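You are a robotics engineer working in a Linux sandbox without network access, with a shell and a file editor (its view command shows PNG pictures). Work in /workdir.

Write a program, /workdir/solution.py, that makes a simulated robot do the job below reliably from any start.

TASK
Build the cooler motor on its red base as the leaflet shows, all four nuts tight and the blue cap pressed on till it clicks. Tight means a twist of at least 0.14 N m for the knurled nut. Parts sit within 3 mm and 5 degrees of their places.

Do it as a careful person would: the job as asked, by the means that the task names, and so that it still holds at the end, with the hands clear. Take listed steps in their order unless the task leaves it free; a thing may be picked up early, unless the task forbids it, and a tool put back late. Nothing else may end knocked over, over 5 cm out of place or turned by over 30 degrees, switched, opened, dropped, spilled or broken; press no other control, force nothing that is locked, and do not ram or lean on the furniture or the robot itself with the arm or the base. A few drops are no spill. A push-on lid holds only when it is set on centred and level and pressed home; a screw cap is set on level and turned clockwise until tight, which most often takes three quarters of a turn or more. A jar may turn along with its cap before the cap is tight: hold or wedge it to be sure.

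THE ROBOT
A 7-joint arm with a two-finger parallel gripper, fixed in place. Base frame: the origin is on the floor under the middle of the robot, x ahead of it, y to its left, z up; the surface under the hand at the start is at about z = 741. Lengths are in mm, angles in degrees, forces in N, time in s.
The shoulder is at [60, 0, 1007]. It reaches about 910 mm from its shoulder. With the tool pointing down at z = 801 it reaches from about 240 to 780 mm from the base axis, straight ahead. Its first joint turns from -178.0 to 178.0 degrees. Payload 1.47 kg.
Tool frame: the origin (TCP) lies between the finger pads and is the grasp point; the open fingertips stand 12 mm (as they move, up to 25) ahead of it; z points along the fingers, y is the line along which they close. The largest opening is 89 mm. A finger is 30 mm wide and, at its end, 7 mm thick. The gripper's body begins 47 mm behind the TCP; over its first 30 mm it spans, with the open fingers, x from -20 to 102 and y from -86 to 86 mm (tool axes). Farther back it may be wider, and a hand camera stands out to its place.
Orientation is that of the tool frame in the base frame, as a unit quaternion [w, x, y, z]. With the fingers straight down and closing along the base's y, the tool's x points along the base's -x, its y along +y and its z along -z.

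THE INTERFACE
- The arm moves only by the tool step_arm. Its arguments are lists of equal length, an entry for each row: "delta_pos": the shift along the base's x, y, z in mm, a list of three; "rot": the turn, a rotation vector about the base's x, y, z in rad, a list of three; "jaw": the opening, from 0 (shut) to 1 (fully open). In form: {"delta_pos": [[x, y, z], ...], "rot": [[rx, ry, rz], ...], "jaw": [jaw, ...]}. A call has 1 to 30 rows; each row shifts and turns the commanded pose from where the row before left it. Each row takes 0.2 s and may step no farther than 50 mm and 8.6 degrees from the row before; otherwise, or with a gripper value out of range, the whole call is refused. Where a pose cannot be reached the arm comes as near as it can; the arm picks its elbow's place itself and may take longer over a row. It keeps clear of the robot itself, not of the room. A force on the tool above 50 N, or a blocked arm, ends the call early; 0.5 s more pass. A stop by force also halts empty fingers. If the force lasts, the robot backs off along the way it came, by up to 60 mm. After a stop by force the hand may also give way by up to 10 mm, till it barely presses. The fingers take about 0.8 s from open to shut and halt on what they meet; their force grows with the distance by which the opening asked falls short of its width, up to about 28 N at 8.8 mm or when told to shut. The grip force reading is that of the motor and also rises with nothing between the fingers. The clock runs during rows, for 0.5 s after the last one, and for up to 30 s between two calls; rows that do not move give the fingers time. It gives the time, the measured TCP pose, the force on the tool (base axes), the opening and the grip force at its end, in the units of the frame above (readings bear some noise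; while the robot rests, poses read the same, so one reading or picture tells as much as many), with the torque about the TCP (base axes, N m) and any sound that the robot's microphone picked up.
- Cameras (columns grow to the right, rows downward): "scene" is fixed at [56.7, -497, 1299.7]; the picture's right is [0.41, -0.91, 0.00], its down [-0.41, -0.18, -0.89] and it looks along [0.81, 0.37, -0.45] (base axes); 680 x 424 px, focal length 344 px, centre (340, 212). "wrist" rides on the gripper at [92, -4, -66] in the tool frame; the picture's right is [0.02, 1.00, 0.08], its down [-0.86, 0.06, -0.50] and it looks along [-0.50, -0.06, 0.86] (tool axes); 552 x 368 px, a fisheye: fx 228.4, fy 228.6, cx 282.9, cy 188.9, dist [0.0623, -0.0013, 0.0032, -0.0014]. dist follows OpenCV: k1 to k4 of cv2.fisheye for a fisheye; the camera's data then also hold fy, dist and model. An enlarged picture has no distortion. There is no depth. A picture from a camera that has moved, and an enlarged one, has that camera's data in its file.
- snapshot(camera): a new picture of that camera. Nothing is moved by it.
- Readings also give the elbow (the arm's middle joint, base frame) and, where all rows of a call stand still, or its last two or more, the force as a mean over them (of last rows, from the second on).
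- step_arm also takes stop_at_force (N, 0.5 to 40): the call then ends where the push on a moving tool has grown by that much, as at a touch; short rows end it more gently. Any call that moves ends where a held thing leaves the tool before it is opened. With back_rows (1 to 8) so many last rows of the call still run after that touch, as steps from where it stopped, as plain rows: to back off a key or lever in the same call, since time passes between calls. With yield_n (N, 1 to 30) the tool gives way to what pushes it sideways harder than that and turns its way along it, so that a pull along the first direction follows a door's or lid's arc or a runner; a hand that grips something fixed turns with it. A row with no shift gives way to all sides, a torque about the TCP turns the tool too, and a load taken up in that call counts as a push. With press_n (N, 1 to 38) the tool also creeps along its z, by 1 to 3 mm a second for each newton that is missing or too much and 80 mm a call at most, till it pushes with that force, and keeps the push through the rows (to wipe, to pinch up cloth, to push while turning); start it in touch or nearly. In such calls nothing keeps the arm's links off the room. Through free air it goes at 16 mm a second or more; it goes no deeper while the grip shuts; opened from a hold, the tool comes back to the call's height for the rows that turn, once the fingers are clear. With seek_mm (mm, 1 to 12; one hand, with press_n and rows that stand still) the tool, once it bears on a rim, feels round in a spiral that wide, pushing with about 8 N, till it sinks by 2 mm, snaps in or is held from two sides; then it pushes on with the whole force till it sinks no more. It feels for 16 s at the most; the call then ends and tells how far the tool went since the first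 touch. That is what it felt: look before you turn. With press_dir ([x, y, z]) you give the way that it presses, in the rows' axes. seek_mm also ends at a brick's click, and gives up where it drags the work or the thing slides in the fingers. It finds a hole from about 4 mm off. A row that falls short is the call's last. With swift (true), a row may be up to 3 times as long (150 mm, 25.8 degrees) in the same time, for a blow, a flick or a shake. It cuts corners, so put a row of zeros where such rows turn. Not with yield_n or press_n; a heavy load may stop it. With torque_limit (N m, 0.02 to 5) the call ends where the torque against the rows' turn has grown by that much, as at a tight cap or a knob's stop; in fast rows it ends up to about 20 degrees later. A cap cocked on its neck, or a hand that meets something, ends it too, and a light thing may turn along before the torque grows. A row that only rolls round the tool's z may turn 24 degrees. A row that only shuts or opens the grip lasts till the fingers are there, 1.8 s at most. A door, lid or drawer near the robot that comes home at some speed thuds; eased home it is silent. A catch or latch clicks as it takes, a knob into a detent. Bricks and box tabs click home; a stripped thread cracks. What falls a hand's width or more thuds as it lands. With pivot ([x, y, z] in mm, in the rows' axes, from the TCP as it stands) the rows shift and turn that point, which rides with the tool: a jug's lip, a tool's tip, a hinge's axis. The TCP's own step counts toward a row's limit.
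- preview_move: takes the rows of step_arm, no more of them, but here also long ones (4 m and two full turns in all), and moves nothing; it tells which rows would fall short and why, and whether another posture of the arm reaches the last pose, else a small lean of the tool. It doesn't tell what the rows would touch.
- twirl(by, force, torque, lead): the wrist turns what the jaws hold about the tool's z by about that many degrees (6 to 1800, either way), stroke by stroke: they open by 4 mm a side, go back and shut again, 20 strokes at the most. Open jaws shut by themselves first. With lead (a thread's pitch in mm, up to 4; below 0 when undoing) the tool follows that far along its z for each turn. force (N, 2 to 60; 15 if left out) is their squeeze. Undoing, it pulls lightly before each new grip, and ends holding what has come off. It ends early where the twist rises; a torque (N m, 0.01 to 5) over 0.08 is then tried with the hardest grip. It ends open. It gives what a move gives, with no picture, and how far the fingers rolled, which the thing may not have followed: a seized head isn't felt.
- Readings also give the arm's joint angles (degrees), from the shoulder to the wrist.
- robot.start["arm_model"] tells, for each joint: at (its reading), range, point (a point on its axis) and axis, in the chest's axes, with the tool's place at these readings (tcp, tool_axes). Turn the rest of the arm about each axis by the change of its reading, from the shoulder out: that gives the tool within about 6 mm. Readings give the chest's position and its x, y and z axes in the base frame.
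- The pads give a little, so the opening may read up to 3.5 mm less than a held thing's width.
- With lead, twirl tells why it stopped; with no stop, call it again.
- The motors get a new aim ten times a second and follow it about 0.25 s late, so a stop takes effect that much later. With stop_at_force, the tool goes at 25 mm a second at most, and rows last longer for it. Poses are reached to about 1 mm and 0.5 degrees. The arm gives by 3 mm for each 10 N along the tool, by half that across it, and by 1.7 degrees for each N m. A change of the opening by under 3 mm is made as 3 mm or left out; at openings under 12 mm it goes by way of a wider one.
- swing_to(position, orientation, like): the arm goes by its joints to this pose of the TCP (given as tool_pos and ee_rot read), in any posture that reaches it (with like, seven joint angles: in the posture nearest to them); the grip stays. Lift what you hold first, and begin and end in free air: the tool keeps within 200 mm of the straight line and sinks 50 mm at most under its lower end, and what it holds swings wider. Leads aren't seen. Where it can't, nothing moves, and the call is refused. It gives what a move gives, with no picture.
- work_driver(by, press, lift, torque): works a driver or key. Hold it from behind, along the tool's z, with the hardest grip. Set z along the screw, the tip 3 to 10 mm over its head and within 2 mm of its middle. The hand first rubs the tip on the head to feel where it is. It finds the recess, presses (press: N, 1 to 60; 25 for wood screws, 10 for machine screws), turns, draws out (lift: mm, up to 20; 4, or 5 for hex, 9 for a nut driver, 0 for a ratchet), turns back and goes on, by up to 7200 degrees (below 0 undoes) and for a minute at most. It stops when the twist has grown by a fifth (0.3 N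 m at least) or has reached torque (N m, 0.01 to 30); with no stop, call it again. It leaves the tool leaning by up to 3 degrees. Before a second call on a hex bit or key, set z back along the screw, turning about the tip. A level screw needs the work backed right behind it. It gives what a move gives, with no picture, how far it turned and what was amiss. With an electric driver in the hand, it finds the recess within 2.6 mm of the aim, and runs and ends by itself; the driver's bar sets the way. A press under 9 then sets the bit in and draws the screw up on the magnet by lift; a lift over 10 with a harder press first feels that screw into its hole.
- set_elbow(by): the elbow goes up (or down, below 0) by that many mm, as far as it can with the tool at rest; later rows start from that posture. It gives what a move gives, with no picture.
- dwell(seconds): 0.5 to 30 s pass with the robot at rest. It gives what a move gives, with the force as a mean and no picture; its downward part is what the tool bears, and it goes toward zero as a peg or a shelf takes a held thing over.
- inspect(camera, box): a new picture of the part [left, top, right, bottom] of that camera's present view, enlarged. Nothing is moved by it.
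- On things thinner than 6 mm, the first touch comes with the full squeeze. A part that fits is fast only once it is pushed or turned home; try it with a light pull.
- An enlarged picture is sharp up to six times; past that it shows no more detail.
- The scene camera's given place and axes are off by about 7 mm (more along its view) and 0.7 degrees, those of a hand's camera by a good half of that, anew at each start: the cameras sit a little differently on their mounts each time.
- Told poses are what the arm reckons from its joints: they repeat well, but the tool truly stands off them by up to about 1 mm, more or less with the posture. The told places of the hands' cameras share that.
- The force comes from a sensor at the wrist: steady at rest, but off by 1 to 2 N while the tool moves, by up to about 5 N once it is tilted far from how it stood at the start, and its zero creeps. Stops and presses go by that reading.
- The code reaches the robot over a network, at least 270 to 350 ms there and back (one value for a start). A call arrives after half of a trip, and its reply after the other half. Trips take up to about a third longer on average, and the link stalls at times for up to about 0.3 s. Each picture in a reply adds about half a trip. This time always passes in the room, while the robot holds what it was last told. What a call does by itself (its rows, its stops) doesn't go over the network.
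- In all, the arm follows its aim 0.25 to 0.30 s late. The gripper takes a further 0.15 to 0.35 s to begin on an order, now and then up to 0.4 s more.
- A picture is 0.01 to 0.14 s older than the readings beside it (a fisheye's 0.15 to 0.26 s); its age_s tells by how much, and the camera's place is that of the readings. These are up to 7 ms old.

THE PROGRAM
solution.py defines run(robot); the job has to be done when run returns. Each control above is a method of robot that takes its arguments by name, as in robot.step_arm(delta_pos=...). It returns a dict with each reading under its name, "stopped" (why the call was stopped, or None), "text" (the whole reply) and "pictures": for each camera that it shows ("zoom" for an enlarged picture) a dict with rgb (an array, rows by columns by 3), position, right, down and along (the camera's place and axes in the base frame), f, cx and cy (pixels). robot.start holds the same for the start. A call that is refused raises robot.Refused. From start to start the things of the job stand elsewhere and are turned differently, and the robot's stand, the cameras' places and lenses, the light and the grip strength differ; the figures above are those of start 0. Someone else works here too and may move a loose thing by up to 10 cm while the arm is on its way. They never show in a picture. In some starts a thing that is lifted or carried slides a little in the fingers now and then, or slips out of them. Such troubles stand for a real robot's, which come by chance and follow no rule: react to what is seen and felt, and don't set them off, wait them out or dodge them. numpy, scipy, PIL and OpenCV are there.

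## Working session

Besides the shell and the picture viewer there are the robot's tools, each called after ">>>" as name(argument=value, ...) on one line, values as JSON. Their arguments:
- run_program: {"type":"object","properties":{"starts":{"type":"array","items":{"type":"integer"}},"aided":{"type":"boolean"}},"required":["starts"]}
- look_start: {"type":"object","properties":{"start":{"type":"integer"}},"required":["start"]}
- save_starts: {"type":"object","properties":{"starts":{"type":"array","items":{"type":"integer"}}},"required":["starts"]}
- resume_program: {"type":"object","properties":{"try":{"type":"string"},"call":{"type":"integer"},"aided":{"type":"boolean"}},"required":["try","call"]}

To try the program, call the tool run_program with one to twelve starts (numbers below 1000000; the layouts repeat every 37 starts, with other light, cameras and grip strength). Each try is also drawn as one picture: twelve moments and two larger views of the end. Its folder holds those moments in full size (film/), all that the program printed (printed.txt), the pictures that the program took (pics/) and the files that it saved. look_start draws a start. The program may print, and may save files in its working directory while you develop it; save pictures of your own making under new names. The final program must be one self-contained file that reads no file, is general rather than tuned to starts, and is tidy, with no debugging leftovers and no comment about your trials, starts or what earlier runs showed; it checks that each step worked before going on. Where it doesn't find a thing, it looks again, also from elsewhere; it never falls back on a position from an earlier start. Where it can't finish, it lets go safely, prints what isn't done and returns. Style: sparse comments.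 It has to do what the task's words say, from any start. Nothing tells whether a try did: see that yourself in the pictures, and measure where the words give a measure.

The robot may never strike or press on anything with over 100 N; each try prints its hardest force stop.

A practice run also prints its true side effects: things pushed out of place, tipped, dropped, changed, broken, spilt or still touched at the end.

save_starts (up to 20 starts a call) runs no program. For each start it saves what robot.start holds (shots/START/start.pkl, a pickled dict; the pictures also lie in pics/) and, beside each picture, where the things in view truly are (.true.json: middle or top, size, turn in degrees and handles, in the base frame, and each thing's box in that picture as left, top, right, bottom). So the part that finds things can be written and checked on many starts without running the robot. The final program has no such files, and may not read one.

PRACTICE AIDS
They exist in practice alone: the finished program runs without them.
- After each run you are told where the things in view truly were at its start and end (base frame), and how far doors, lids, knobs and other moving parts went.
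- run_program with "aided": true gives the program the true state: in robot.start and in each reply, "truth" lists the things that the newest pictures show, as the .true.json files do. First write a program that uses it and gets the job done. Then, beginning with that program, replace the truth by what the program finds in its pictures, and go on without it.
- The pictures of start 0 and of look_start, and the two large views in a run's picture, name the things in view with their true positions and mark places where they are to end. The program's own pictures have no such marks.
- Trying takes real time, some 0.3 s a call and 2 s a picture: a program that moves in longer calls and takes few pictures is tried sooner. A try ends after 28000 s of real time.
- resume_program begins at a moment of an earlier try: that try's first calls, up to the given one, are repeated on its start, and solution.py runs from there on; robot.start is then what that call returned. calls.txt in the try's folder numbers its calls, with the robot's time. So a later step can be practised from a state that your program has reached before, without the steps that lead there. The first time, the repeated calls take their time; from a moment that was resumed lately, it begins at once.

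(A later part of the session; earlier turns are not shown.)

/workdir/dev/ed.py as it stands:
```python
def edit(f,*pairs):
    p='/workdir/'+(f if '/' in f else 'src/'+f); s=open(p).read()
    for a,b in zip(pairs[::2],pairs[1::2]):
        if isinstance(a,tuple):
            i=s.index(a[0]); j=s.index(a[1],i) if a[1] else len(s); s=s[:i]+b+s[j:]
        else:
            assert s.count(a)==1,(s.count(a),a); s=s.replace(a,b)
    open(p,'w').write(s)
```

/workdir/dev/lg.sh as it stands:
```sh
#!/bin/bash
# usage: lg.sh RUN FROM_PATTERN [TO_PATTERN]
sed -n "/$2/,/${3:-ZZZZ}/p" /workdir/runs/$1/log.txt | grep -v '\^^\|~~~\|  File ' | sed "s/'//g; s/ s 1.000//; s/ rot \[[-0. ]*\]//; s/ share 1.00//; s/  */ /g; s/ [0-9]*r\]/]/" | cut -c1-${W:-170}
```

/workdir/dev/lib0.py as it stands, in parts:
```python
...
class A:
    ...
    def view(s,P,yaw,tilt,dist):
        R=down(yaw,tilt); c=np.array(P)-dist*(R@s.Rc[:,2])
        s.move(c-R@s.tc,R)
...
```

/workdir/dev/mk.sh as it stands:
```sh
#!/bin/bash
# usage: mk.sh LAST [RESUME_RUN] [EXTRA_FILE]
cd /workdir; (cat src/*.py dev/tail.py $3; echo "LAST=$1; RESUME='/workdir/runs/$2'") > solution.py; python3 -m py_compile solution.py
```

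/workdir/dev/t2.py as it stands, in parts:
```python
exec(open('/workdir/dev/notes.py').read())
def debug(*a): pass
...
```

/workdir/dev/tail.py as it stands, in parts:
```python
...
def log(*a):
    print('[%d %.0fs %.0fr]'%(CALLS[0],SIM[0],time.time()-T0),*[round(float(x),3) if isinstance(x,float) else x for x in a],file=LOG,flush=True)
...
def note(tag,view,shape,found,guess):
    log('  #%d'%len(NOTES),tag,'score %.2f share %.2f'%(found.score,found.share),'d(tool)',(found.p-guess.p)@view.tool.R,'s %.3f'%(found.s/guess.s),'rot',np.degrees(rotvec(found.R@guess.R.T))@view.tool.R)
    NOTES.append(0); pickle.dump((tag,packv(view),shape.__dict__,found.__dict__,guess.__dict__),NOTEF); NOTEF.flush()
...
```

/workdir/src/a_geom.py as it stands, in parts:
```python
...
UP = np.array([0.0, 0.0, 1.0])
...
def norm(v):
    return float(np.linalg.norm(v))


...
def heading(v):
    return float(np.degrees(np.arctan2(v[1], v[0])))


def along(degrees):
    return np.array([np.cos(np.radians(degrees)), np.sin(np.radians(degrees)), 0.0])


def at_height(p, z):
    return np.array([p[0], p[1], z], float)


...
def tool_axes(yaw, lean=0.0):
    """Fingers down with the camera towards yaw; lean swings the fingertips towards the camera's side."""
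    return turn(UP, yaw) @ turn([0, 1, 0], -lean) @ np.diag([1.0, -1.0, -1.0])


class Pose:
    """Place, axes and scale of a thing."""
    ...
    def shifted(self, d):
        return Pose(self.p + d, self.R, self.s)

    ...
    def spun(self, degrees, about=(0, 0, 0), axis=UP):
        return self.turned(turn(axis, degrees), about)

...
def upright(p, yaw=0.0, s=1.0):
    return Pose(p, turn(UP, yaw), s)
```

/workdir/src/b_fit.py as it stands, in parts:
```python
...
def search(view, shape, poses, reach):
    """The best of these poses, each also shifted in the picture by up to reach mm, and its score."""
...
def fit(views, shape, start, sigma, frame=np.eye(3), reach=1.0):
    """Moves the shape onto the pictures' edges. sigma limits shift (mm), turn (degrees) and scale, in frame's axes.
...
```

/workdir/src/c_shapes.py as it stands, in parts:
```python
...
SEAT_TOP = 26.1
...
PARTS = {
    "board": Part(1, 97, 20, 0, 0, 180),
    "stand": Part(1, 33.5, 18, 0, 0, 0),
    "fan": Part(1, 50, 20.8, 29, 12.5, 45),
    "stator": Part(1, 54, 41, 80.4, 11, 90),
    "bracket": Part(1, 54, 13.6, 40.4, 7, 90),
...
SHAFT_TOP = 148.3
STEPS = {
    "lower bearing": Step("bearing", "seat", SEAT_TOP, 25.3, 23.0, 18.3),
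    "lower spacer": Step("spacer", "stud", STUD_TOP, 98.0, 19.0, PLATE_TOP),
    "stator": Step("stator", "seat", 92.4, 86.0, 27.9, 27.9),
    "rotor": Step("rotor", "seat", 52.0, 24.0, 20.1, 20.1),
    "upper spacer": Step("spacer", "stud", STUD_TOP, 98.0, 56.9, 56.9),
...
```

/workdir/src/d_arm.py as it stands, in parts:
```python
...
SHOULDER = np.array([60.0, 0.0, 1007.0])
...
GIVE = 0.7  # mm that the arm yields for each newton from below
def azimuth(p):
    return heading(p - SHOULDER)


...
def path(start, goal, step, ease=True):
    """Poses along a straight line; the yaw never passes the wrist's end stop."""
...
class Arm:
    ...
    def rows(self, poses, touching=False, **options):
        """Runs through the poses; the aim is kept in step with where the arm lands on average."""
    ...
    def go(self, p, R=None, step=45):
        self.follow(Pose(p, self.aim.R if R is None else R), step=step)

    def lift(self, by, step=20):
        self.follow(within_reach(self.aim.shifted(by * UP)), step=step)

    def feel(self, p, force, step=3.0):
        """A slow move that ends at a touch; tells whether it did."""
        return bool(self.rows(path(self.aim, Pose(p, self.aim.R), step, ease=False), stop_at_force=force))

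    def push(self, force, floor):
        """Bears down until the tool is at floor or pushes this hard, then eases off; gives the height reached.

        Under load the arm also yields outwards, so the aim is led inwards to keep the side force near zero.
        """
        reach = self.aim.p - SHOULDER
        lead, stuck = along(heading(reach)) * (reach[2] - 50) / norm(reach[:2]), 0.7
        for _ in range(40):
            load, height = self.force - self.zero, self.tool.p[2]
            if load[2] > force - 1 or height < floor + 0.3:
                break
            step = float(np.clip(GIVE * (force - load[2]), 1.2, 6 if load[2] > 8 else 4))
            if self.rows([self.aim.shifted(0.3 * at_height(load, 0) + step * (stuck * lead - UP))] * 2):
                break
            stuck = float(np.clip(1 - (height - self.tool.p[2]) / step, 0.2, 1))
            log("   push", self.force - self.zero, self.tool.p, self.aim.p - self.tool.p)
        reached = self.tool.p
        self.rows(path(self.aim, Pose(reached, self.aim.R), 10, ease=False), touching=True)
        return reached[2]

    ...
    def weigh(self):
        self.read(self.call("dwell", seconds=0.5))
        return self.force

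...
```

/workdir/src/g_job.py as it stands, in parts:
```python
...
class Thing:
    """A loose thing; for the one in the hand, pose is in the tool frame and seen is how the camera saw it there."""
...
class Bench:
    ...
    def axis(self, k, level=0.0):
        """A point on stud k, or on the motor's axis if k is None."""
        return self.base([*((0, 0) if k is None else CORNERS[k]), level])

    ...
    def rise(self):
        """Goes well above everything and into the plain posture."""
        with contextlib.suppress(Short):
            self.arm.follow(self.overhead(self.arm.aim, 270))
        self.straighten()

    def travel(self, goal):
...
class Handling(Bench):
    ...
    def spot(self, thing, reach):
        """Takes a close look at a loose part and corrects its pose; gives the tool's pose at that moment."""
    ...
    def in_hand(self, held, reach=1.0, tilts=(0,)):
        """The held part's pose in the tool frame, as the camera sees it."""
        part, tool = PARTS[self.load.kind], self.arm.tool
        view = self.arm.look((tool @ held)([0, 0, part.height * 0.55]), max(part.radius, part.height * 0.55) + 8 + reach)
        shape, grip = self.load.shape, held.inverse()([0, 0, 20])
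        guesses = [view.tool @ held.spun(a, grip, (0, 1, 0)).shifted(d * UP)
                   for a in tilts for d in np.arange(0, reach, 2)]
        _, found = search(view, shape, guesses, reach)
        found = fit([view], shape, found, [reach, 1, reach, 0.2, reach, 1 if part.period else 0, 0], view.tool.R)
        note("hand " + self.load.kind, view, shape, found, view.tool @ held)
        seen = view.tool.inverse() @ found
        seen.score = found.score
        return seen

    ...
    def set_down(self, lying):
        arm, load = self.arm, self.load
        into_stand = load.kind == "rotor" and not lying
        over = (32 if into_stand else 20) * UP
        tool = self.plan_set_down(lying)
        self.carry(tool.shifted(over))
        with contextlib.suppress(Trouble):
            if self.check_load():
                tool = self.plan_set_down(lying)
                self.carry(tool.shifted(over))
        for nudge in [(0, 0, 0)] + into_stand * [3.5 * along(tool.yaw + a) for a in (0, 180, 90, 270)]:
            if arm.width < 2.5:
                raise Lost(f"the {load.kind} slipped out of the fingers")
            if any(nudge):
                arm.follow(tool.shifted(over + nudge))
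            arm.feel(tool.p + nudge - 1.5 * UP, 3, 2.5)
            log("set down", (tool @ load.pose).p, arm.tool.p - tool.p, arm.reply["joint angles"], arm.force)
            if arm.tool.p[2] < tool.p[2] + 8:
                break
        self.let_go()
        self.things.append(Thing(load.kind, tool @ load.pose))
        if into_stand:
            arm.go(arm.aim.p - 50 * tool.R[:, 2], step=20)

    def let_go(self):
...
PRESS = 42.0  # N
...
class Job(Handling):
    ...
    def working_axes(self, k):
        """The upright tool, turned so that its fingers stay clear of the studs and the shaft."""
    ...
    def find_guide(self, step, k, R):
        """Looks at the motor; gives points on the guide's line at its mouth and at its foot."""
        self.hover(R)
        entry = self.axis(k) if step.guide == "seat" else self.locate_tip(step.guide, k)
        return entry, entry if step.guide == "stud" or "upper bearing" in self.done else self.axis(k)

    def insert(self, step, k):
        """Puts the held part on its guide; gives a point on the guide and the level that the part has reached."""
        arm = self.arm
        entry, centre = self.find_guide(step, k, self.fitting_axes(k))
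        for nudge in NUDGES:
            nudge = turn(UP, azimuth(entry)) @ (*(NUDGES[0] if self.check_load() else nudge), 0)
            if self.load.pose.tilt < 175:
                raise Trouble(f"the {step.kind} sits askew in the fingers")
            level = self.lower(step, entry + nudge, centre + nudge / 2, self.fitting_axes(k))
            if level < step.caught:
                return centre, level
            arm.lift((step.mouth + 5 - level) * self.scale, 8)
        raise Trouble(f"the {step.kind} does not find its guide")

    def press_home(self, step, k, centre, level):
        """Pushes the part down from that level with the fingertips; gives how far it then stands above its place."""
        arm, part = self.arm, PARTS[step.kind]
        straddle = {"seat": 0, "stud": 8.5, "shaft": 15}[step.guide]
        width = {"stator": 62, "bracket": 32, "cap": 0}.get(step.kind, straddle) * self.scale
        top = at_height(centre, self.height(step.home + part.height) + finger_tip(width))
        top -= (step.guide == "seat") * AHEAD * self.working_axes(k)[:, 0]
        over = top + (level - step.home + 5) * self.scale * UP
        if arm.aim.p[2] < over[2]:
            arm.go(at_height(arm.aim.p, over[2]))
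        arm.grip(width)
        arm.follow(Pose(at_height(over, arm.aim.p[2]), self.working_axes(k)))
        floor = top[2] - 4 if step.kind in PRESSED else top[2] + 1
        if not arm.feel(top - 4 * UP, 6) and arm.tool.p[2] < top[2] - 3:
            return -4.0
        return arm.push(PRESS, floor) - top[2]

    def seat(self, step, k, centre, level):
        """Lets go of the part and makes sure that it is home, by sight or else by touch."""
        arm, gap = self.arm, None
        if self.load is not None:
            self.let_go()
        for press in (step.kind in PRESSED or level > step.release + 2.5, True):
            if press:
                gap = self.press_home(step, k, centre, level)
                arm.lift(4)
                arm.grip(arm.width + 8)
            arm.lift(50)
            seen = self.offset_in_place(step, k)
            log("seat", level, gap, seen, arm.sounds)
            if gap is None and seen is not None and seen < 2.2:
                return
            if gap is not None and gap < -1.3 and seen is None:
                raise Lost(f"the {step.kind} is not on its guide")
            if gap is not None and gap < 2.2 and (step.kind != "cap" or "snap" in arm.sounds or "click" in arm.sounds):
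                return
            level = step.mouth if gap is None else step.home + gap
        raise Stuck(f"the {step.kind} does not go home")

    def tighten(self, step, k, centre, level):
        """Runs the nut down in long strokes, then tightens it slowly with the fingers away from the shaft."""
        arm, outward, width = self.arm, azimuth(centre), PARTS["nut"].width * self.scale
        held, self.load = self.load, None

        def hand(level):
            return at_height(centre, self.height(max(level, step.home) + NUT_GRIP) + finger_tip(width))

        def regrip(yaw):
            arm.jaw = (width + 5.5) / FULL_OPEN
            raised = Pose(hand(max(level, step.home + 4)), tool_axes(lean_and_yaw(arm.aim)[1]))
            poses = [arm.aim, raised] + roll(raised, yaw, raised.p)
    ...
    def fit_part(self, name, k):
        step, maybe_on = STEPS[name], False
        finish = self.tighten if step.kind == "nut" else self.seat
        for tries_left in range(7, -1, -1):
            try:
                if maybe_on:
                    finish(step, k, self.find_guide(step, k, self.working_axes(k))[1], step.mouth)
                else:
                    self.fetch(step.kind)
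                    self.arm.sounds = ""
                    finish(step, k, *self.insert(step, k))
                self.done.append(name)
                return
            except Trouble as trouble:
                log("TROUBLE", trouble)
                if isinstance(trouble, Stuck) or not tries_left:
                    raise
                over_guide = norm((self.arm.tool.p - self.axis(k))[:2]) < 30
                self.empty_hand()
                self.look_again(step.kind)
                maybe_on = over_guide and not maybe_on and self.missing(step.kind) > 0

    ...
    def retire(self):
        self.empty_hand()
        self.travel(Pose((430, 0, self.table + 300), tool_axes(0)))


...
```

View /workdir/pics/a.png

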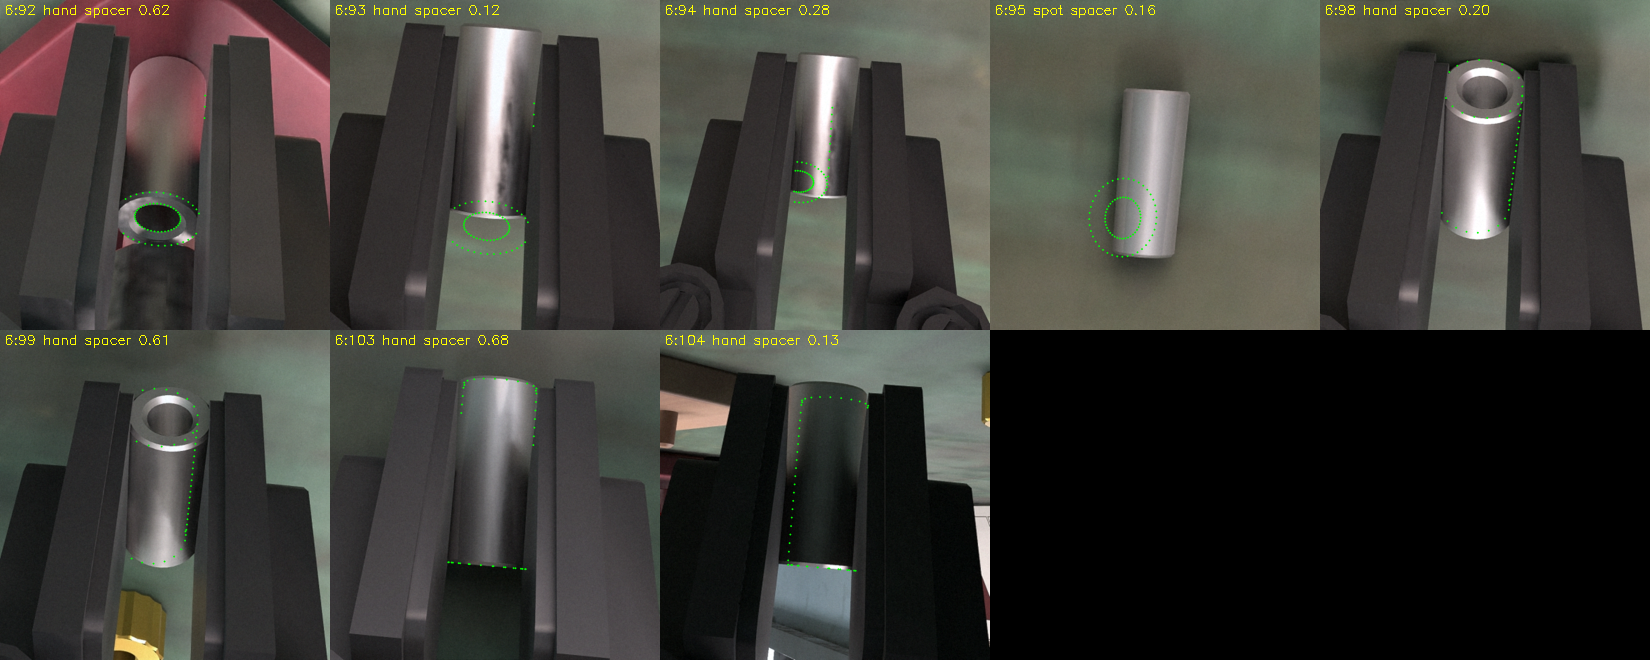

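```bash
cd /workdir && cat > /tmp/e.py <<'EOF'
import sys; sys.path.insert(0,'/workdir/dev')
from ed import edit
edit('d_arm.py',
'''    def push(self, force, floor):
        """Bears down until the tool is at floor or pushes this hard, then eases off; gives the height reached.

        Under load''','''    def push(self, force, floor, home=-np.inf):
        """Bears down until the tool is at floor, pushes this hard or stalls below home; gives the height reached.

        Under load''',
'''            if load[2] > force - 1 or height < floor + 0.3:
''','''            if load[2] > force - 1 or height < floor + 0.3 or height < home and stuck > 0.95 and load[2] > 25:
''')
edit('g_job.py',
'''        return arm.push(PRESS, floor) - top[2]
''','''        return arm.push(PRESS, floor, top[2] + 0.8 if step.kind == "bearing" else floor) - top[2]
''',
'''level > step.release + 2.5, True):''','''level > step.release + 2.5, True, True, True):''',
'''            arm.go(arm.aim.p - 50 * tool.R[:, 2], step=20)
''','''            with contextlib.suppress(Short):
                arm.go(arm.aim.p - 50 * tool.R[:, 2], step=20)
''',
('''        guesses = [view.tool @ held.spun(a, grip''','''        note("hand "'''),
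'''        sigma, fits = [reach, 1, reach, 0.2, reach, 1 if part.period else 0, 0], []
        for depth in np.arange(0, reach, 1.5):
            guesses = [view.tool @ held.spun(a, grip, (0, 1, 0)).shifted(depth * UP) for a in tilts]
            fits.append(fit([view], shape, search(view, shape, guesses, reach)[1], sigma, view.tool.R))
        found = max(fits, key=lambda pose: pose.score)
''',
'''        self.travel(Pose((430, 0, self.table + 300), tool_axes(0)))
''','''        self.travel(Pose((470, 0, self.table + 320), tool_axes(0, 25)))
''')
EOF
python3 /tmp/e.py; W=230 dev/lg.sh 023_start10 '===== upper bearing' '===== nut'
```

```text
[362 689s] ===== upper bearing None 201 MB
[362 689s] pick bearing [797.38 -4.84 730.91] 0 -0.376 12 -12.0 29.458 move
[364 693s] #92 spot bearing score 0.75 d(tool) [ 0.18 -0.13 0.04]
[368 700s] #93 spot bearing score 0.86 d(tool) [-0.89 0.18 -0.19] rot [-0. -0. 0.01]
[369 702s] grip 29.2 27.9 [0.4 0.3 0.1] [-12.98 -0. 27.22]
[370 702s] #94 hand bearing score 0.85 share 0.97 d(tool) [-0.19 0.03 0.28] rot [ 0.04 -0. -0. ]
[370 702s] carry [ 54 54 95 139 139 117 75 54 54]
[372 708s] #95 hand bearing score 0.87 share 0.97 d(tool) [ 0.16 0.02 -0.17] rot [ 0.05 -0.1 0. ]
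[373 711s] set down [ 644.67 -260.31 730.91] [ 0.24 -0.11 -0.12] [-18.1, 42.4, -6.7, 95.8, 8.2, 30.4, -5.2] [0.1 0.5 2.2]
[374 713s] pick bearing [ 644.67 -260.31 730.91] 0 -24.0 0 4.0 29.458 fit
[376 716s] #96 spot bearing score 0.74 d(tool) [ 0.45 0.46 -0. ] rot [-0. 0. 0.01]
[380 723s] #97 spot bearing score 0.88 d(tool) [-0.86 -0.31 -0. ] rot [-0. 0. 0.02]
[381 725s] grip 29.2 27.5 [ 0.4 -0.1 0.5] [ 3.76 0.03 29.23]
[382 725s] #98 hand bearing score 0.89 share 0.97 d(tool) [-0.27 0.02 0.41] rot [ 0.14 0.21 -0. ]
[382 725s] carry [ 73 73 75 75 97 97 97 116 160 204]
[384 732s] #99 base score 0.78 share 0.94 d(tool) [-0.05 -0.01 -0. ] rot [-0. 0. 0.02]
[385 732s] #100 shaft score 0.89 d(tool) [-3.47 -0.31 -0. ]
[386 732s] #101 hand bearing score 0.83 share 0.97 d(tool) [-0.03 -0.01 0.04] rot [ 0.08 0.06 -0. ]
[388 739s] down 140.8 145.035 [ 1.2 -0.19] [-1. -0.2 5.6]
[389 740s] push [-0.8 -0.2 7.7] [649.9 -86.1 898.6] [-1.41 0.03 -6.26]
[390 741s] push [-1.1 0.1 11.2] [650. -86.4 898.5] [-2.11 0.32 -8.47]
[391 742s] PUSHED 143.258
[397 752s] push [0.6 0.1 4.9] [656.9 -86.3 904. ] [-0.54 -0. -3.9 ]
[398 753s] push [ 0.3 -0.2 10. ] [656.9 -86.2 903.9] [-1.33 0.07 -7.8 ]
[399 754s] push [ 0.6 -0.4 13.4] [656.7 -86.2 900.9] [ -2.51 0.22 -10.8 ]
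[400 756s] push [ 0.7 -0.2 13.7] [656.6 -86.1 894.9] [ -2.98 0.11 -10.8 ]
[401 757s] push [ 0.6 0. 13.8] [656.7 -86.1 889.1] [ -3.18 0.1 -11. ]
[402 758s] push [ 0.8 -0.3 13.8] [656.5 -86.2 883.5] [ -3.1 0.24 -11.4 ]
[403 760s] push [ 0.8 -0.1 13.7] [656.7 -86.3 878.3] [ -3.36 0.29 -12.2 ]
[404 761s] push [ 0.9 -0.2 13.6] [656.6 -86.3 871.7] [ -3.32 0.31 -11.6 ]
[405 762s] push [ 1.1 0. 13.9] [656.3 -86.4 865.5] [ -3.05 0.39 -11.4 ]
[406 763s] push [ 1.2 0. 14.1] [657.4 -86.3 859.9] [ -4.12 0.33 -11.8 ]
[407 765s] push [-1.3 0.5 22.4] [657.6 -86.3 859.5] [ -4.26 0.38 -17.4 ]
[408 766s] push [-1.5 0.2 29.9] [657.6 -86.2 859.4] [ -6.06 0.63 -23.3 ]
[409 767s] push [-2.1 0.7 36.3] [657.6 -86.1 859.4] [ -7.99 0.8 -29.3 ]
[410 768s] push [-2.8 1.1 41.4] [657.6 -86.1 859.3] [ -9.62 1.16 -33.19]
[415 775s] #102 fitted bearing score 0.30 d(tool) [ -0.22 -0.58 -10.63]
[415 775s] seat 143.258 7.248 None 
[419 785s] push [ 0. -0.1 4.7] [657.2 -86.3 859.4] [-1.22 0.03 -4. ]
[420 786s] push [-0.7 -0.1 9.5] [657.2 -86. 859.3] [-2.52 -0.11 -7.9 ]
[421 788s] push [ 0.4 -0.1 15.5] [656.8 -86. 858.9] [ -4.22 0.13 -13.5 ]
[422 789s] push [ 3.8 -0.7 15.6] [657.5 -85.5 853.6] [ -6.62 -0.14 -14.2 ]
[423 790s] push [ 0. 0.3 22.5] [657.8 -85.8 852.3] [ -6.17 0.01 -18.9 ]
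[424 791s] push [-2.2 1.2 31.1] [657.9 -85.8 852.1] [ -7.79 0.32 -24.7 ]
[425 793s] push [-0.6 0.1 36.3] [657.7 -85.5 852.1] [-10.13 0.65 -30.7 ]
[426 795s] push [-2.1 0.7 43. ] [657.8 -85.2 852. ] [-11.71 0.57 -34.59]
[427 797s] * {stopped: stopped in row 4: the held thing left the tool; the commanded pose is }
[431 802s] #103 fitted bearing score 0.37 d(tool) [-0.07 -0.18 -1.75]
[431 802s] seat 96.548 -0.052 1.754 
[432 804s] ===== nut 3 201 MB
```

```bash
cd /workdir && for d in runs/021_* runs/023_*; do echo -n "$(basename $d) "; grep '  #[0-9]* shaft' $d/log.txt | sed 's/.*d(tool) \[\([^]]*\)\].*/\1/' | awk '{printf "(%.1f %.1f) ",$1,$2}'; echo; done
```

```text
021_start14 (-1.4 0.7) (-1.2 0.9) (0.0 0.2) (-0.4 -0.1) (-0.5 0.1) 
021_start15 (-3.0 -0.5) (-2.9 -0.4) (0.1 -0.6) (0.1 -0.8) (0.4 0.2) 
021_start19 (-2.9 -0.2) (-3.0 -0.2) (-1.6 -0.4) (-2.4 -0.3) (0.3 -0.2) (0.2 -0.1) (-0.1 0.2) 
021_start25 (0.0 -0.4) (0.1 -0.3) (0.2 -0.4) (0.0 -0.2) (-0.1 -0.0) 
021_start5 (-2.3 -1.6) (-2.7 0.6) (-0.2 0.2) (-0.3 0.0) (0.6 -0.1) 
021_start7 (-2.6 0.7) (-2.4 -1.4) (-0.1 -0.5) (-0.2 -0.3) (0.1 -0.2) 
021_start8 (-2.6 1.7) (-2.5 1.9) (-2.3 1.5) (-1.8 1.1) (-2.7 1.6) (-0.9 0.7) (-0.5 0.4) (-0.3 0.2) (0.4 0.1) (0.2 0.0) (0.1 0.2) 
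023_start1 (-2.4 -0.0) (-2.5 -0.1) (-0.2 -0.3) (-0.1 -0.4) (-0.4 0.1) 
023_start10 (-3.5 -0.3) (-3.5 -0.3) (-0.5 -0.5) (-0.6 -0.4) (-0.4 -0.1) 
023_start6 (-1.7 0.3) (-1.6 0.3) (0.2 -0.1) (0.7 -0.4) (-0.3 0.0) 
023_start9 (-0.8 1.1) (-1.0 -0.1) (0.1 -0.3) (0.2 -0.4) (0.3 0.2) 
```

```bash
cd /workdir && cat > /tmp/e.py <<'EOF'
import sys; sys.path.insert(0,'/workdir/dev')
from ed import edit
edit('g_job.py',
'''            if level < step.caught:
                return centre, level
''','''            if level < step.caught:
                if step is STEPS["upper bearing"]:  # It finds the bracket's seat only on a shaft that stands upright.
                    arm.feel(arm.aim.p + at_height(centre - (arm.tool @ self.load.pose).p, 0), 8, 1.5)
                    log("centred", (arm.tool @ self.load.pose).p - centre, arm.force - arm.zero)
                return centre, level
''')
EOF
python3 /tmp/e.py
cat > dev/x4.py <<'EOF'
_lg=Handling.let_go
def lg(self):
    load=self.load; pose=self.arm.tool@load.pose; _lg(self)
    if load.kind=='bearing':
        self.arm.weigh(); t=Thing('bearing',pose)
        try: self.spot(t,5); log('AFTER',t.pose.p-self.axis(None))
        except Trouble: pass
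Handling.let_go=lg
EOF
dev/mk.sh 13 023_start10 dev/x4.py
```

```text
(no output)
```

>>> resume_program(try="023_start10", call=362, aided=true)

```text
start 10: the program ran to its end; ended at 845 s after 95 calls; force stops 1, the hardest at 72 N; side effects: none; picture: runs/024_start10/film.png
truly, at the start (base frame, mm): motor base middle [657.0, -85.0, 782.0], turned -89.0 degrees; sealed bearing middle [797.0, -4.0, 736.0], turned -122.0 degrees; sealed bearing middle [773.0, 69.0, 736.0], turned -133.0 degrees; stud spacer middle [591.0, 149.0, 754.0], turned -80.0 degrees; stud spacer middle [566.0, 127.0, 754.0], turned 100.0 degrees; stud spacer middle [572.0, 104.0, 754.0], turned -164.0 degrees; stud spacer middle [576.0, 72.0, 754.0], turned -165.0 degrees; stud spacer middle [616.0, 173.0, 754.0], turned -5.0 degrees; stud spacer middle [617.0, 140.0, 754.0], turned 47.0 degrees; stud spacer middle [629.0, 91.0, 754.0], turned -15.0 degrees; stud spacer middle [602.0, 31.0, 754.0], turned 55.0 degrees; rewound stator middle [597.0, -225.0, 752.0], turned -63.0 degrees; motor rotor middle [448.0, -242.0, 795.0], turned 106.0 degrees; bearing bracket middle [737.0, -422.0, 738.0], turned -104.0 degrees; shaft sleeve middle [735.0, 135.0, 740.0], turned -73.0 degrees; cooling fan middle [749.0, -198.0, 742.0], turned -77.0 degrees
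truly, at the end (base frame, mm): motor base middle [657.0, -86.0, 782.0], turned -89.0 degrees; sealed bearing middle [656.0, -86.0, 822.0], turned -120.0 degrees; stud spacer middle [688.0, -55.0, 799.0], turned -94.0 degrees; stud spacer middle [627.0, -117.0, 799.0], turned -167.0 degrees; stud spacer middle [626.0, -56.0, 799.0], turned 169.0 degrees; rewound stator middle [657.0, -86.0, 778.0], turned 1.0 degrees; motor rotor middle [657.0, -86.0, 813.0], turned 138.0 degrees; bearing bracket middle [657.0, -86.0, 819.0], turned -89.0 degrees; shaft sleeve middle [735.0, 135.0, 740.0], turned -73.0 degrees; cooling fan middle [749.0, -198.0, 742.0], turned -77.0 degrees; knurled nut middle [777.0, 207.0, 737.0], turned -73.0 degrees; knurled nut middle [683.0, 120.0, 737.0], turned -98.0 degrees; knurled nut middle [723.0, 69.0, 737.0], turned -74.0 degrees; knurled nut middle [696.0, 207.0, 737.0], turned -65.0 degrees; shaft cap middle [691.0, 29.0, 740.0], turned -139.0 degrees; peg board middle [596.0, 104.0, 741.0], turned -98.0 degrees
```

```bash
cd /workdir && W=200 dev/lg.sh 024_start10 ' shaft '; ls runs/024_start10; grep -i -B1 -A1 'force' runs/023_start10/printed.txt | head
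```

```text
[27 736s] #9 shaft score 0.83 d(tool) [-3.47 -0.36 0. ] s 0.999
[28 736s] #10 hand bearing score 0.84 share 0.97 d(tool) [ 0. -0.01 0.01] rot [-0.02 0.05 0. ]
[30 743s] down 140.8 145.693 [0.53 0.49] [0.1 0.2 0. ]
[31 744s] push [-0.9 -0.1 5.2] [651.7 -85.5 900.6] [-1.75 -0.3 -4. ]
[32 746s] push [-0.8 0. 6.7] [650.6 -85.6 898.1] [-1.95 -0.08 -5.5 ]
[33 747s] push [-0.9 0.1 9.9] [650.8 -85.6 898.1] [-2.69 -0.04 -8.51]
[34 748s] push [-0.5 0.2 11.5] [650.5 -85.7 897.1] [-2.97 0.13 -8.71]
[35 749s] PUSHED 142.069
[36 751s] centred [ -0.33 -0.03 137.61] [-0.6 0.2 0.8]
[39 754s] #11 spot bearing score 0.42 d(tool) [-3.41 -0.69 0. ] rot [ 0. -0. 0.03]
[39 754s] AFTER [ -3.75 0.61 137.61]
[44 762s] push [0. 0.2 5.2] [657.6 -86.5 903.2] [-1.14 0.24 -3.9 ]
[45 763s] push [-0.3 0. 9.9] [657.5 -86.3 903.1] [-2.02 0.24 -7.8 ]
[46 765s] push [-0.3 0.1 13.8] [657.2 -86.5 900.6] [ -3.29 0.66 -11.3 ]
[47 766s] push [ 0.6 -0.3 14.2] [656.5 -86. 895.3] [ -3.56 0.32 -12. ]
[48 767s] push [ 0.3 -0.6 14. ] [656.5 -86.2 888.8] [ -3.68 0.47 -11.5 ]
[49 768s] push [ 0.6 -0.3 14.1] [656.6 -86.4 883.4] [ -4. 0.53 -12.1 ]
[50 770s] push [ 0.8 0. 13.7] [656.8 -86.4 877. ] [ -4.32 0.49 -11.7 ]
[51 771s] push [ 0.6 -0.2 14.1] [656.2 -86.6 871.4] [ -3.78 0.73 -12.1 ]
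[52 772s] push [ 1.2 0. 14.2] [656.5 -86.4 865.4] [ -4.2 0.51 -12.1 ]
[53 774s] push [ 1.1 -0.3 14.9] [656.8 -86.3 859.7] [ -4.45 0.46 -12.4 ]
[54 775s] push [-1.3 0.4 22.3] [657.1 -86.4 859.6] [ -4.72 0.51 -18.3 ]
[55 776s] push [-1.4 0.3 29.8] [657.7 -86.5 859.3] [ -7.2 0.95 -24. ]
[56 777s] push [-3.4 1. 37.7] [657.7 -86.4 859.3] [ -9.05 1.15 -30. ]
[57 779s] push [-1.2 0.5 38.9] [657.7 -86. 859.2] [-10.83 1.16 -32.91]
[58 781s] push [-1.9 1. 43. ] [657.5 -85.3 859.4] [-11.52 0.68 -35.28]
[59 783s] * {stopped: stopped in row 4: the held thing left the tool; the commanded pose is }
[63 788s] #12 fitted bearing score 0.21 d(tool) [ -0.21 -0.75 -10.85]
[63 788s] seat 142.069 7.348 None 
[67 798s] push [0.1 0.6 5. ] [657.3 -86. 859.3] [-0.92 -0.23 -4. ]
[68 799s] push [-0.7 0.1 10.1] [657.3 -85.9 859.3] [-2.19 0.04 -8. ]
[69 800s] push [-0.9 -0.2 17.3] [657.1 -85.9 859.3] [ -4.15 0.35 -14. ]
[70 802s] push [ 0.6 0.2 24.5] [657.1 -85.9 859.4] [ -6.36 0.57 -20.1 ]
[71 804s] push [-0.7 1.3 32.1] [656.9 -85. 859.2] [ -7.93 0.01 -25.9 ]
[72 805s] push [-2.3 1. 39.6] [656.9 -85. 858.7] [-10.02 0.68 -31.4 ]
[73 807s] push [ 0.1 0.5 41.2] [656.8 -85.2 859.2] [-11.11 1.25 -33.58]
[74 809s] * {stopped: stopped in row 4: the held thing left the tool; the commanded pose is }
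[78 814s] #13 fitted bearing score 0.27 d(tool) [ -0.26 -0.96 -10.99]
[78 814s] seat 96.648 7.148 None 
[82 823s] push [0.2 0.2 5.2] [657.4 -86.9 859. ] [-1.12 0.61 -4. ]
[83 824s] push [-0.8 0. 10.3] [657.2 -86.8 858.9] [-2.15 0.76 -7.9 ]
[84 826s] push [ 0.2 0. 15.9] [657.4 -86.6 858.5] [ -4.49 0.83 -13.5 ]
[85 827s] push [ 5.4 -0.5 14.6] [657.7 -86.8 852.7] [ -6.55 1.3 -13.7 ]
[86 828s] push [-0.9 0.1 23.5] [658.1 -86.3 852.2] [ -5.72 0.7 -19.2 ]
[87 830s] push [-1.4 1.4 30.6] [657.7 -85.2 851.8] [ -7.38 -0.11 -24.8 ]
[88 832s] push [-2. 1.3 37. ] [657.9 -85.1 850.5] [ -9.82 0.48 -29.5 ]
[89 834s] push [-2.1 0.7 42.1] [657.6 -85.4 852. ] [-11.01 1.29 -34.5 ]
[90 836s] * {stopped: stopped in row 4: the held thing left the tool; the commanded pose is }
[94 841s] #14 fitted bearing score 0.34 d(tool) [-0.04 -0.68 -2.37]
[94 841s] seat 96.448 -0.052 2.37 
[94 841s] ALL DONE
[95 845s] 00:29:00 cpu 2.709 MB 159
calls.txt
film
film.png
kept.pkl
log.txt
notes.pkl
pics
printed.txt
solution.py
states.pkl
```

```bash
cd /workdir && cat > /tmp/e.py <<'EOF'
import sys; sys.path.insert(0,'/workdir/dev')
from ed import edit
edit('d_arm.py',
('''    def push(self, force, floor, home=-np.inf):''','''            stuck = float(np.clip(1 - (height'''),
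'''    def push(self, force, floor, home=None):
        """Bears down until the tool is at floor or pushes this hard, then eases off; gives the height reached.

        Under load the arm also yields outwards, so the aim is led inwards to keep the side force near zero.
        With home, the tool steers for that point once it is in touch, and stops early when it stalls there.
        """
        reach = self.aim.p - SHOULDER
        lead, stuck = along(heading(reach)) * (reach[2] - 50) / norm(reach[:2]), 0.7
        for _ in range(40):
            load, height = self.force - self.zero, self.tool.p[2]
            if load[2] > force - 1 or height < floor + 0.3:
                break
            aside = 0.3 * load
            if home is not None and load[2] > 4:
                if load[2] > 25 and stuck > 0.95 and height < home[2] + 0.8:
                    break
                aside += 0.8 * (1 if load[2] < 13 else 1 - stuck) * (home - self.tool.p)
            step = float(np.clip(GIVE * (force - load[2]), 1.2, 6 if load[2] > 8 else 4))
            if self.rows([self.aim.shifted(at_height(aside, 0) + step * (stuck * lead - UP))] * 2):
                break
''')
edit('g_job.py',
('''                if step is STEPS["upper bearing"]:  # It finds''','''            arm.lift((step.mouth + 5'''),
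'''                return (entry, centre), level
''',
'''gives a point on the guide and the level that''','''gives the guide's line and the level that''',
'''    def press_home(self, step, k, centre, level):''','''    def press_home(self, step, k, guide, level):''',
'''        arm, part = self.arm, PARTS[step.kind]
        straddle''','''        arm, part, (entry, centre) = self.arm, PARTS[step.kind], guide
        straddle''',
('''        over = top + (level - step.home + 5)''','''        if arm.aim.p[2] < over[2]'''),
'''        # A bearing finds its seat only if the fingertips drag the leaning shaft upright.
        lean = at_height(entry - centre, 0) * (level - SEAT_TOP) / (SHAFT_TOP - SEAT_TOP) * (step.kind == "bearing")
        over = top + lean + (level - step.home + 5) * self.scale * UP
''',
'''arm.feel(top - 4 * UP, 6)''','''arm.feel(top + lean - 4 * UP, 6)''',
'''top[2] + 0.8 if step.kind == "bearing" else floor)''','''top if step.kind == "bearing" else None)''',
'''    def seat(self, step, k, centre, level):''','''    def seat(self, step, k, guide, level):''',
'''                gap = self.press_home(step, k, centre, level)
''','''                if gap is not None and step.kind == "bearing":
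                    guide = self.find_guide(step, k, self.working_axes(k))
                gap = self.press_home(step, k, guide, level)
''',
'''    def tighten(self, step, k, centre, level):''','''    def tighten(self, step, k, guide, level):''',
'''        arm, outward, width = self.arm, azimuth(centre), PARTS["nut"].width * self.scale
''','''        arm, centre, width = self.arm, guide[1], PARTS["nut"].width * self.scale
        outward = azimuth(centre)
''',
'''self.find_guide(step, k, self.working_axes(k))[1], step.mouth)''','''self.find_guide(step, k, self.working_axes(k)), step.mouth)''')
EOF
python3 /tmp/e.py; dev/mk.sh 13 023_start10
```

```text
(no output)
```

>>> resume_program(try="023_start10", call=362, aided=true)

```text
start 10: the program ran to its end; ended at 780 s after 55 calls; force stops 0; side effects: none; picture: runs/025_start10/film.png
truly, at the start (base frame, mm): motor base middle [657.0, -85.0, 782.0], turned -89.0 degrees; sealed bearing middle [797.0, -4.0, 736.0], turned -122.0 degrees; sealed bearing middle [773.0, 69.0, 736.0], turned -133.0 degrees; stud spacer middle [591.0, 149.0, 754.0], turned -80.0 degrees; stud spacer middle [566.0, 127.0, 754.0], turned 100.0 degrees; stud spacer middle [572.0, 104.0, 754.0], turned -164.0 degrees; stud spacer middle [576.0, 72.0, 754.0], turned -165.0 degrees; stud spacer middle [616.0, 173.0, 754.0], turned -5.0 degrees; stud spacer middle [617.0, 140.0, 754.0], turned 47.0 degrees; stud spacer middle [629.0, 91.0, 754.0], turned -15.0 degrees; stud spacer middle [602.0, 31.0, 754.0], turned 55.0 degrees; rewound stator middle [597.0, -225.0, 752.0], turned -63.0 degrees; motor rotor middle [448.0, -242.0, 795.0], turned 106.0 degrees; bearing bracket middle [737.0, -422.0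, 738.0], turned -104.0 degrees; shaft sleeve middle [735.0, 135.0, 740.0], turned -73.0 degrees; cooling fan middle [749.0, -198.0, 742.0], turned -77.0 degrees
truly, at the end (base frame, mm): motor base middle [657.0, -86.0, 782.0], turned -89.0 degrees; sealed bearing middle [657.0, -86.0, 822.0], turned -121.0 degrees; stud spacer middle [688.0, -55.0, 799.0], turned -94.0 degrees; stud spacer middle [627.0, -117.0, 799.0], turned -167.0 degrees; stud spacer middle [627.0, -56.0, 799.0], turned 168.0 degrees; rewound stator middle [657.0, -86.0, 778.0], turned 1.0 degrees; motor rotor middle [657.0, -86.0, 812.0], turned 138.0 degrees; bearing bracket middle [657.0, -86.0, 819.0], turned -89.0 degrees; shaft sleeve middle [735.0, 135.0, 740.0], turned -73.0 degrees; cooling fan middle [749.0, -198.0, 742.0], turned -77.0 degrees; knurled nut middle [777.0, 207.0, 737.0], turned -73.0 degrees; knurled nut middle [683.0, 120.0, 737.0], turned -98.0 degrees; knurled nut middle [723.0, 69.0, 737.0], turned -74.0 degrees; knurled nut middle [696.0, 207.0, 737.0], turned -65.0 degrees; shaft cap middle [691.0, 29.0, 740.0], turned -139.0 degrees; peg board middle [596.0, 104.0, 741.0], turned -98.0 degrees
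```

```bash
cd /workdir && W=200 dev/lg.sh 025_start10 ' shaft '
```

```text
[25 734s] #8 shaft score 0.72 d(tool) [-3.46 -0.35 0.01] s 0.995
[26 734s] #9 hand bearing score 0.83 share 0.97 d(tool) [-0.06 -0.04 0.14] rot [-0.02 0.09 0. ]
[28 741s] down 140.8 145.256 [ 1.06 -0.36] [-1.1 0.2 5.7]
[29 742s] push [-0.7 0. 7.3] [651.3 -85.7 898.5] [-1.38 -0.08 -5.61]
[30 743s] push [-1.1 0.2 10.4] [652.3 -86.3 898.5] [-2.84 0.55 -8.2 ]
[31 744s] PUSHED 142.654
[37 754s] push [-0.2 -0.2 5. ] [653.9 -86.3 903.5] [-1.07 0.4 -3.9 ]
[38 755s] push [-0.9 -0.1 10.4] [656. -86.7 903.7] [-1.82 0.92 -8.1 ]
[39 756s] push [-0.9 0. 13.6] [656.4 -86.4 901.1] [ -3.29 1.15 -11.5 ]
[40 758s] push [ 0.4 -0.7 14.1] [655.9 -86.1 896. ] [ -3.75 1.02 -12.4 ]
[41 759s] push [-0.1 -0.4 13.8] [656.3 -86.3 888.5] [ -3.7 0.95 -10.9 ]
[42 760s] push [-0.1 -0.1 14. ] [656.5 -86.1 882.8] [ -3.85 0.7 -11.2 ]
[43 761s] push [-0.3 0.5 14. ] [656.4 -86.7 877.5] [ -3.83 1.21 -11.9 ]
[44 763s] push [ 0.2 -0.4 14.1] [656.5 -86.1 871.6] [ -4. 1.08 -12. ]
[45 764s] push [-0.3 -0.4 13.5] [656.5 -86.1 864.7] [ -3.99 0.9 -11.1 ]
[46 765s] push [-0.2 -0.2 13.9] [656.6 -86.5 858.2] [ -4.23 1.11 -10.6 ]
[47 766s] push [ 0.1 -0.6 13.8] [656.3 -86.1 853.4] [ -4.11 0.85 -11.8 ]
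[48 768s] push [-3.1 0.5 21.9] [656.7 -86.5 852.2] [ -4.4 1.01 -16.6 ]
[49 769s] push [-2.4 0.4 27.3] [656.6 -86.4 852.1] [ -6.41 1.27 -22.5 ]
[54 775s] #10 fitted bearing score 0.49 d(tool) [ 0.09 -0.27 -0.72]
[54 775s] seat 142.654 0.048 0.715 
[54 775s] ALL DONE
[55 780s] 00:33:22 cpu 1.765 MB 157
```

```bash
cd /workdir && dev/mk.sh 20; free -m; df -h /workdir | tail -1; du -sh runs
```

```text
               total        used        free      shared  buff/cache   available
Mem:            3984         376        3612          13         228        3608
Swap:              0           0           0
/dev/vda        252G  5.8G   76G   8% /
4.4G	runs
```

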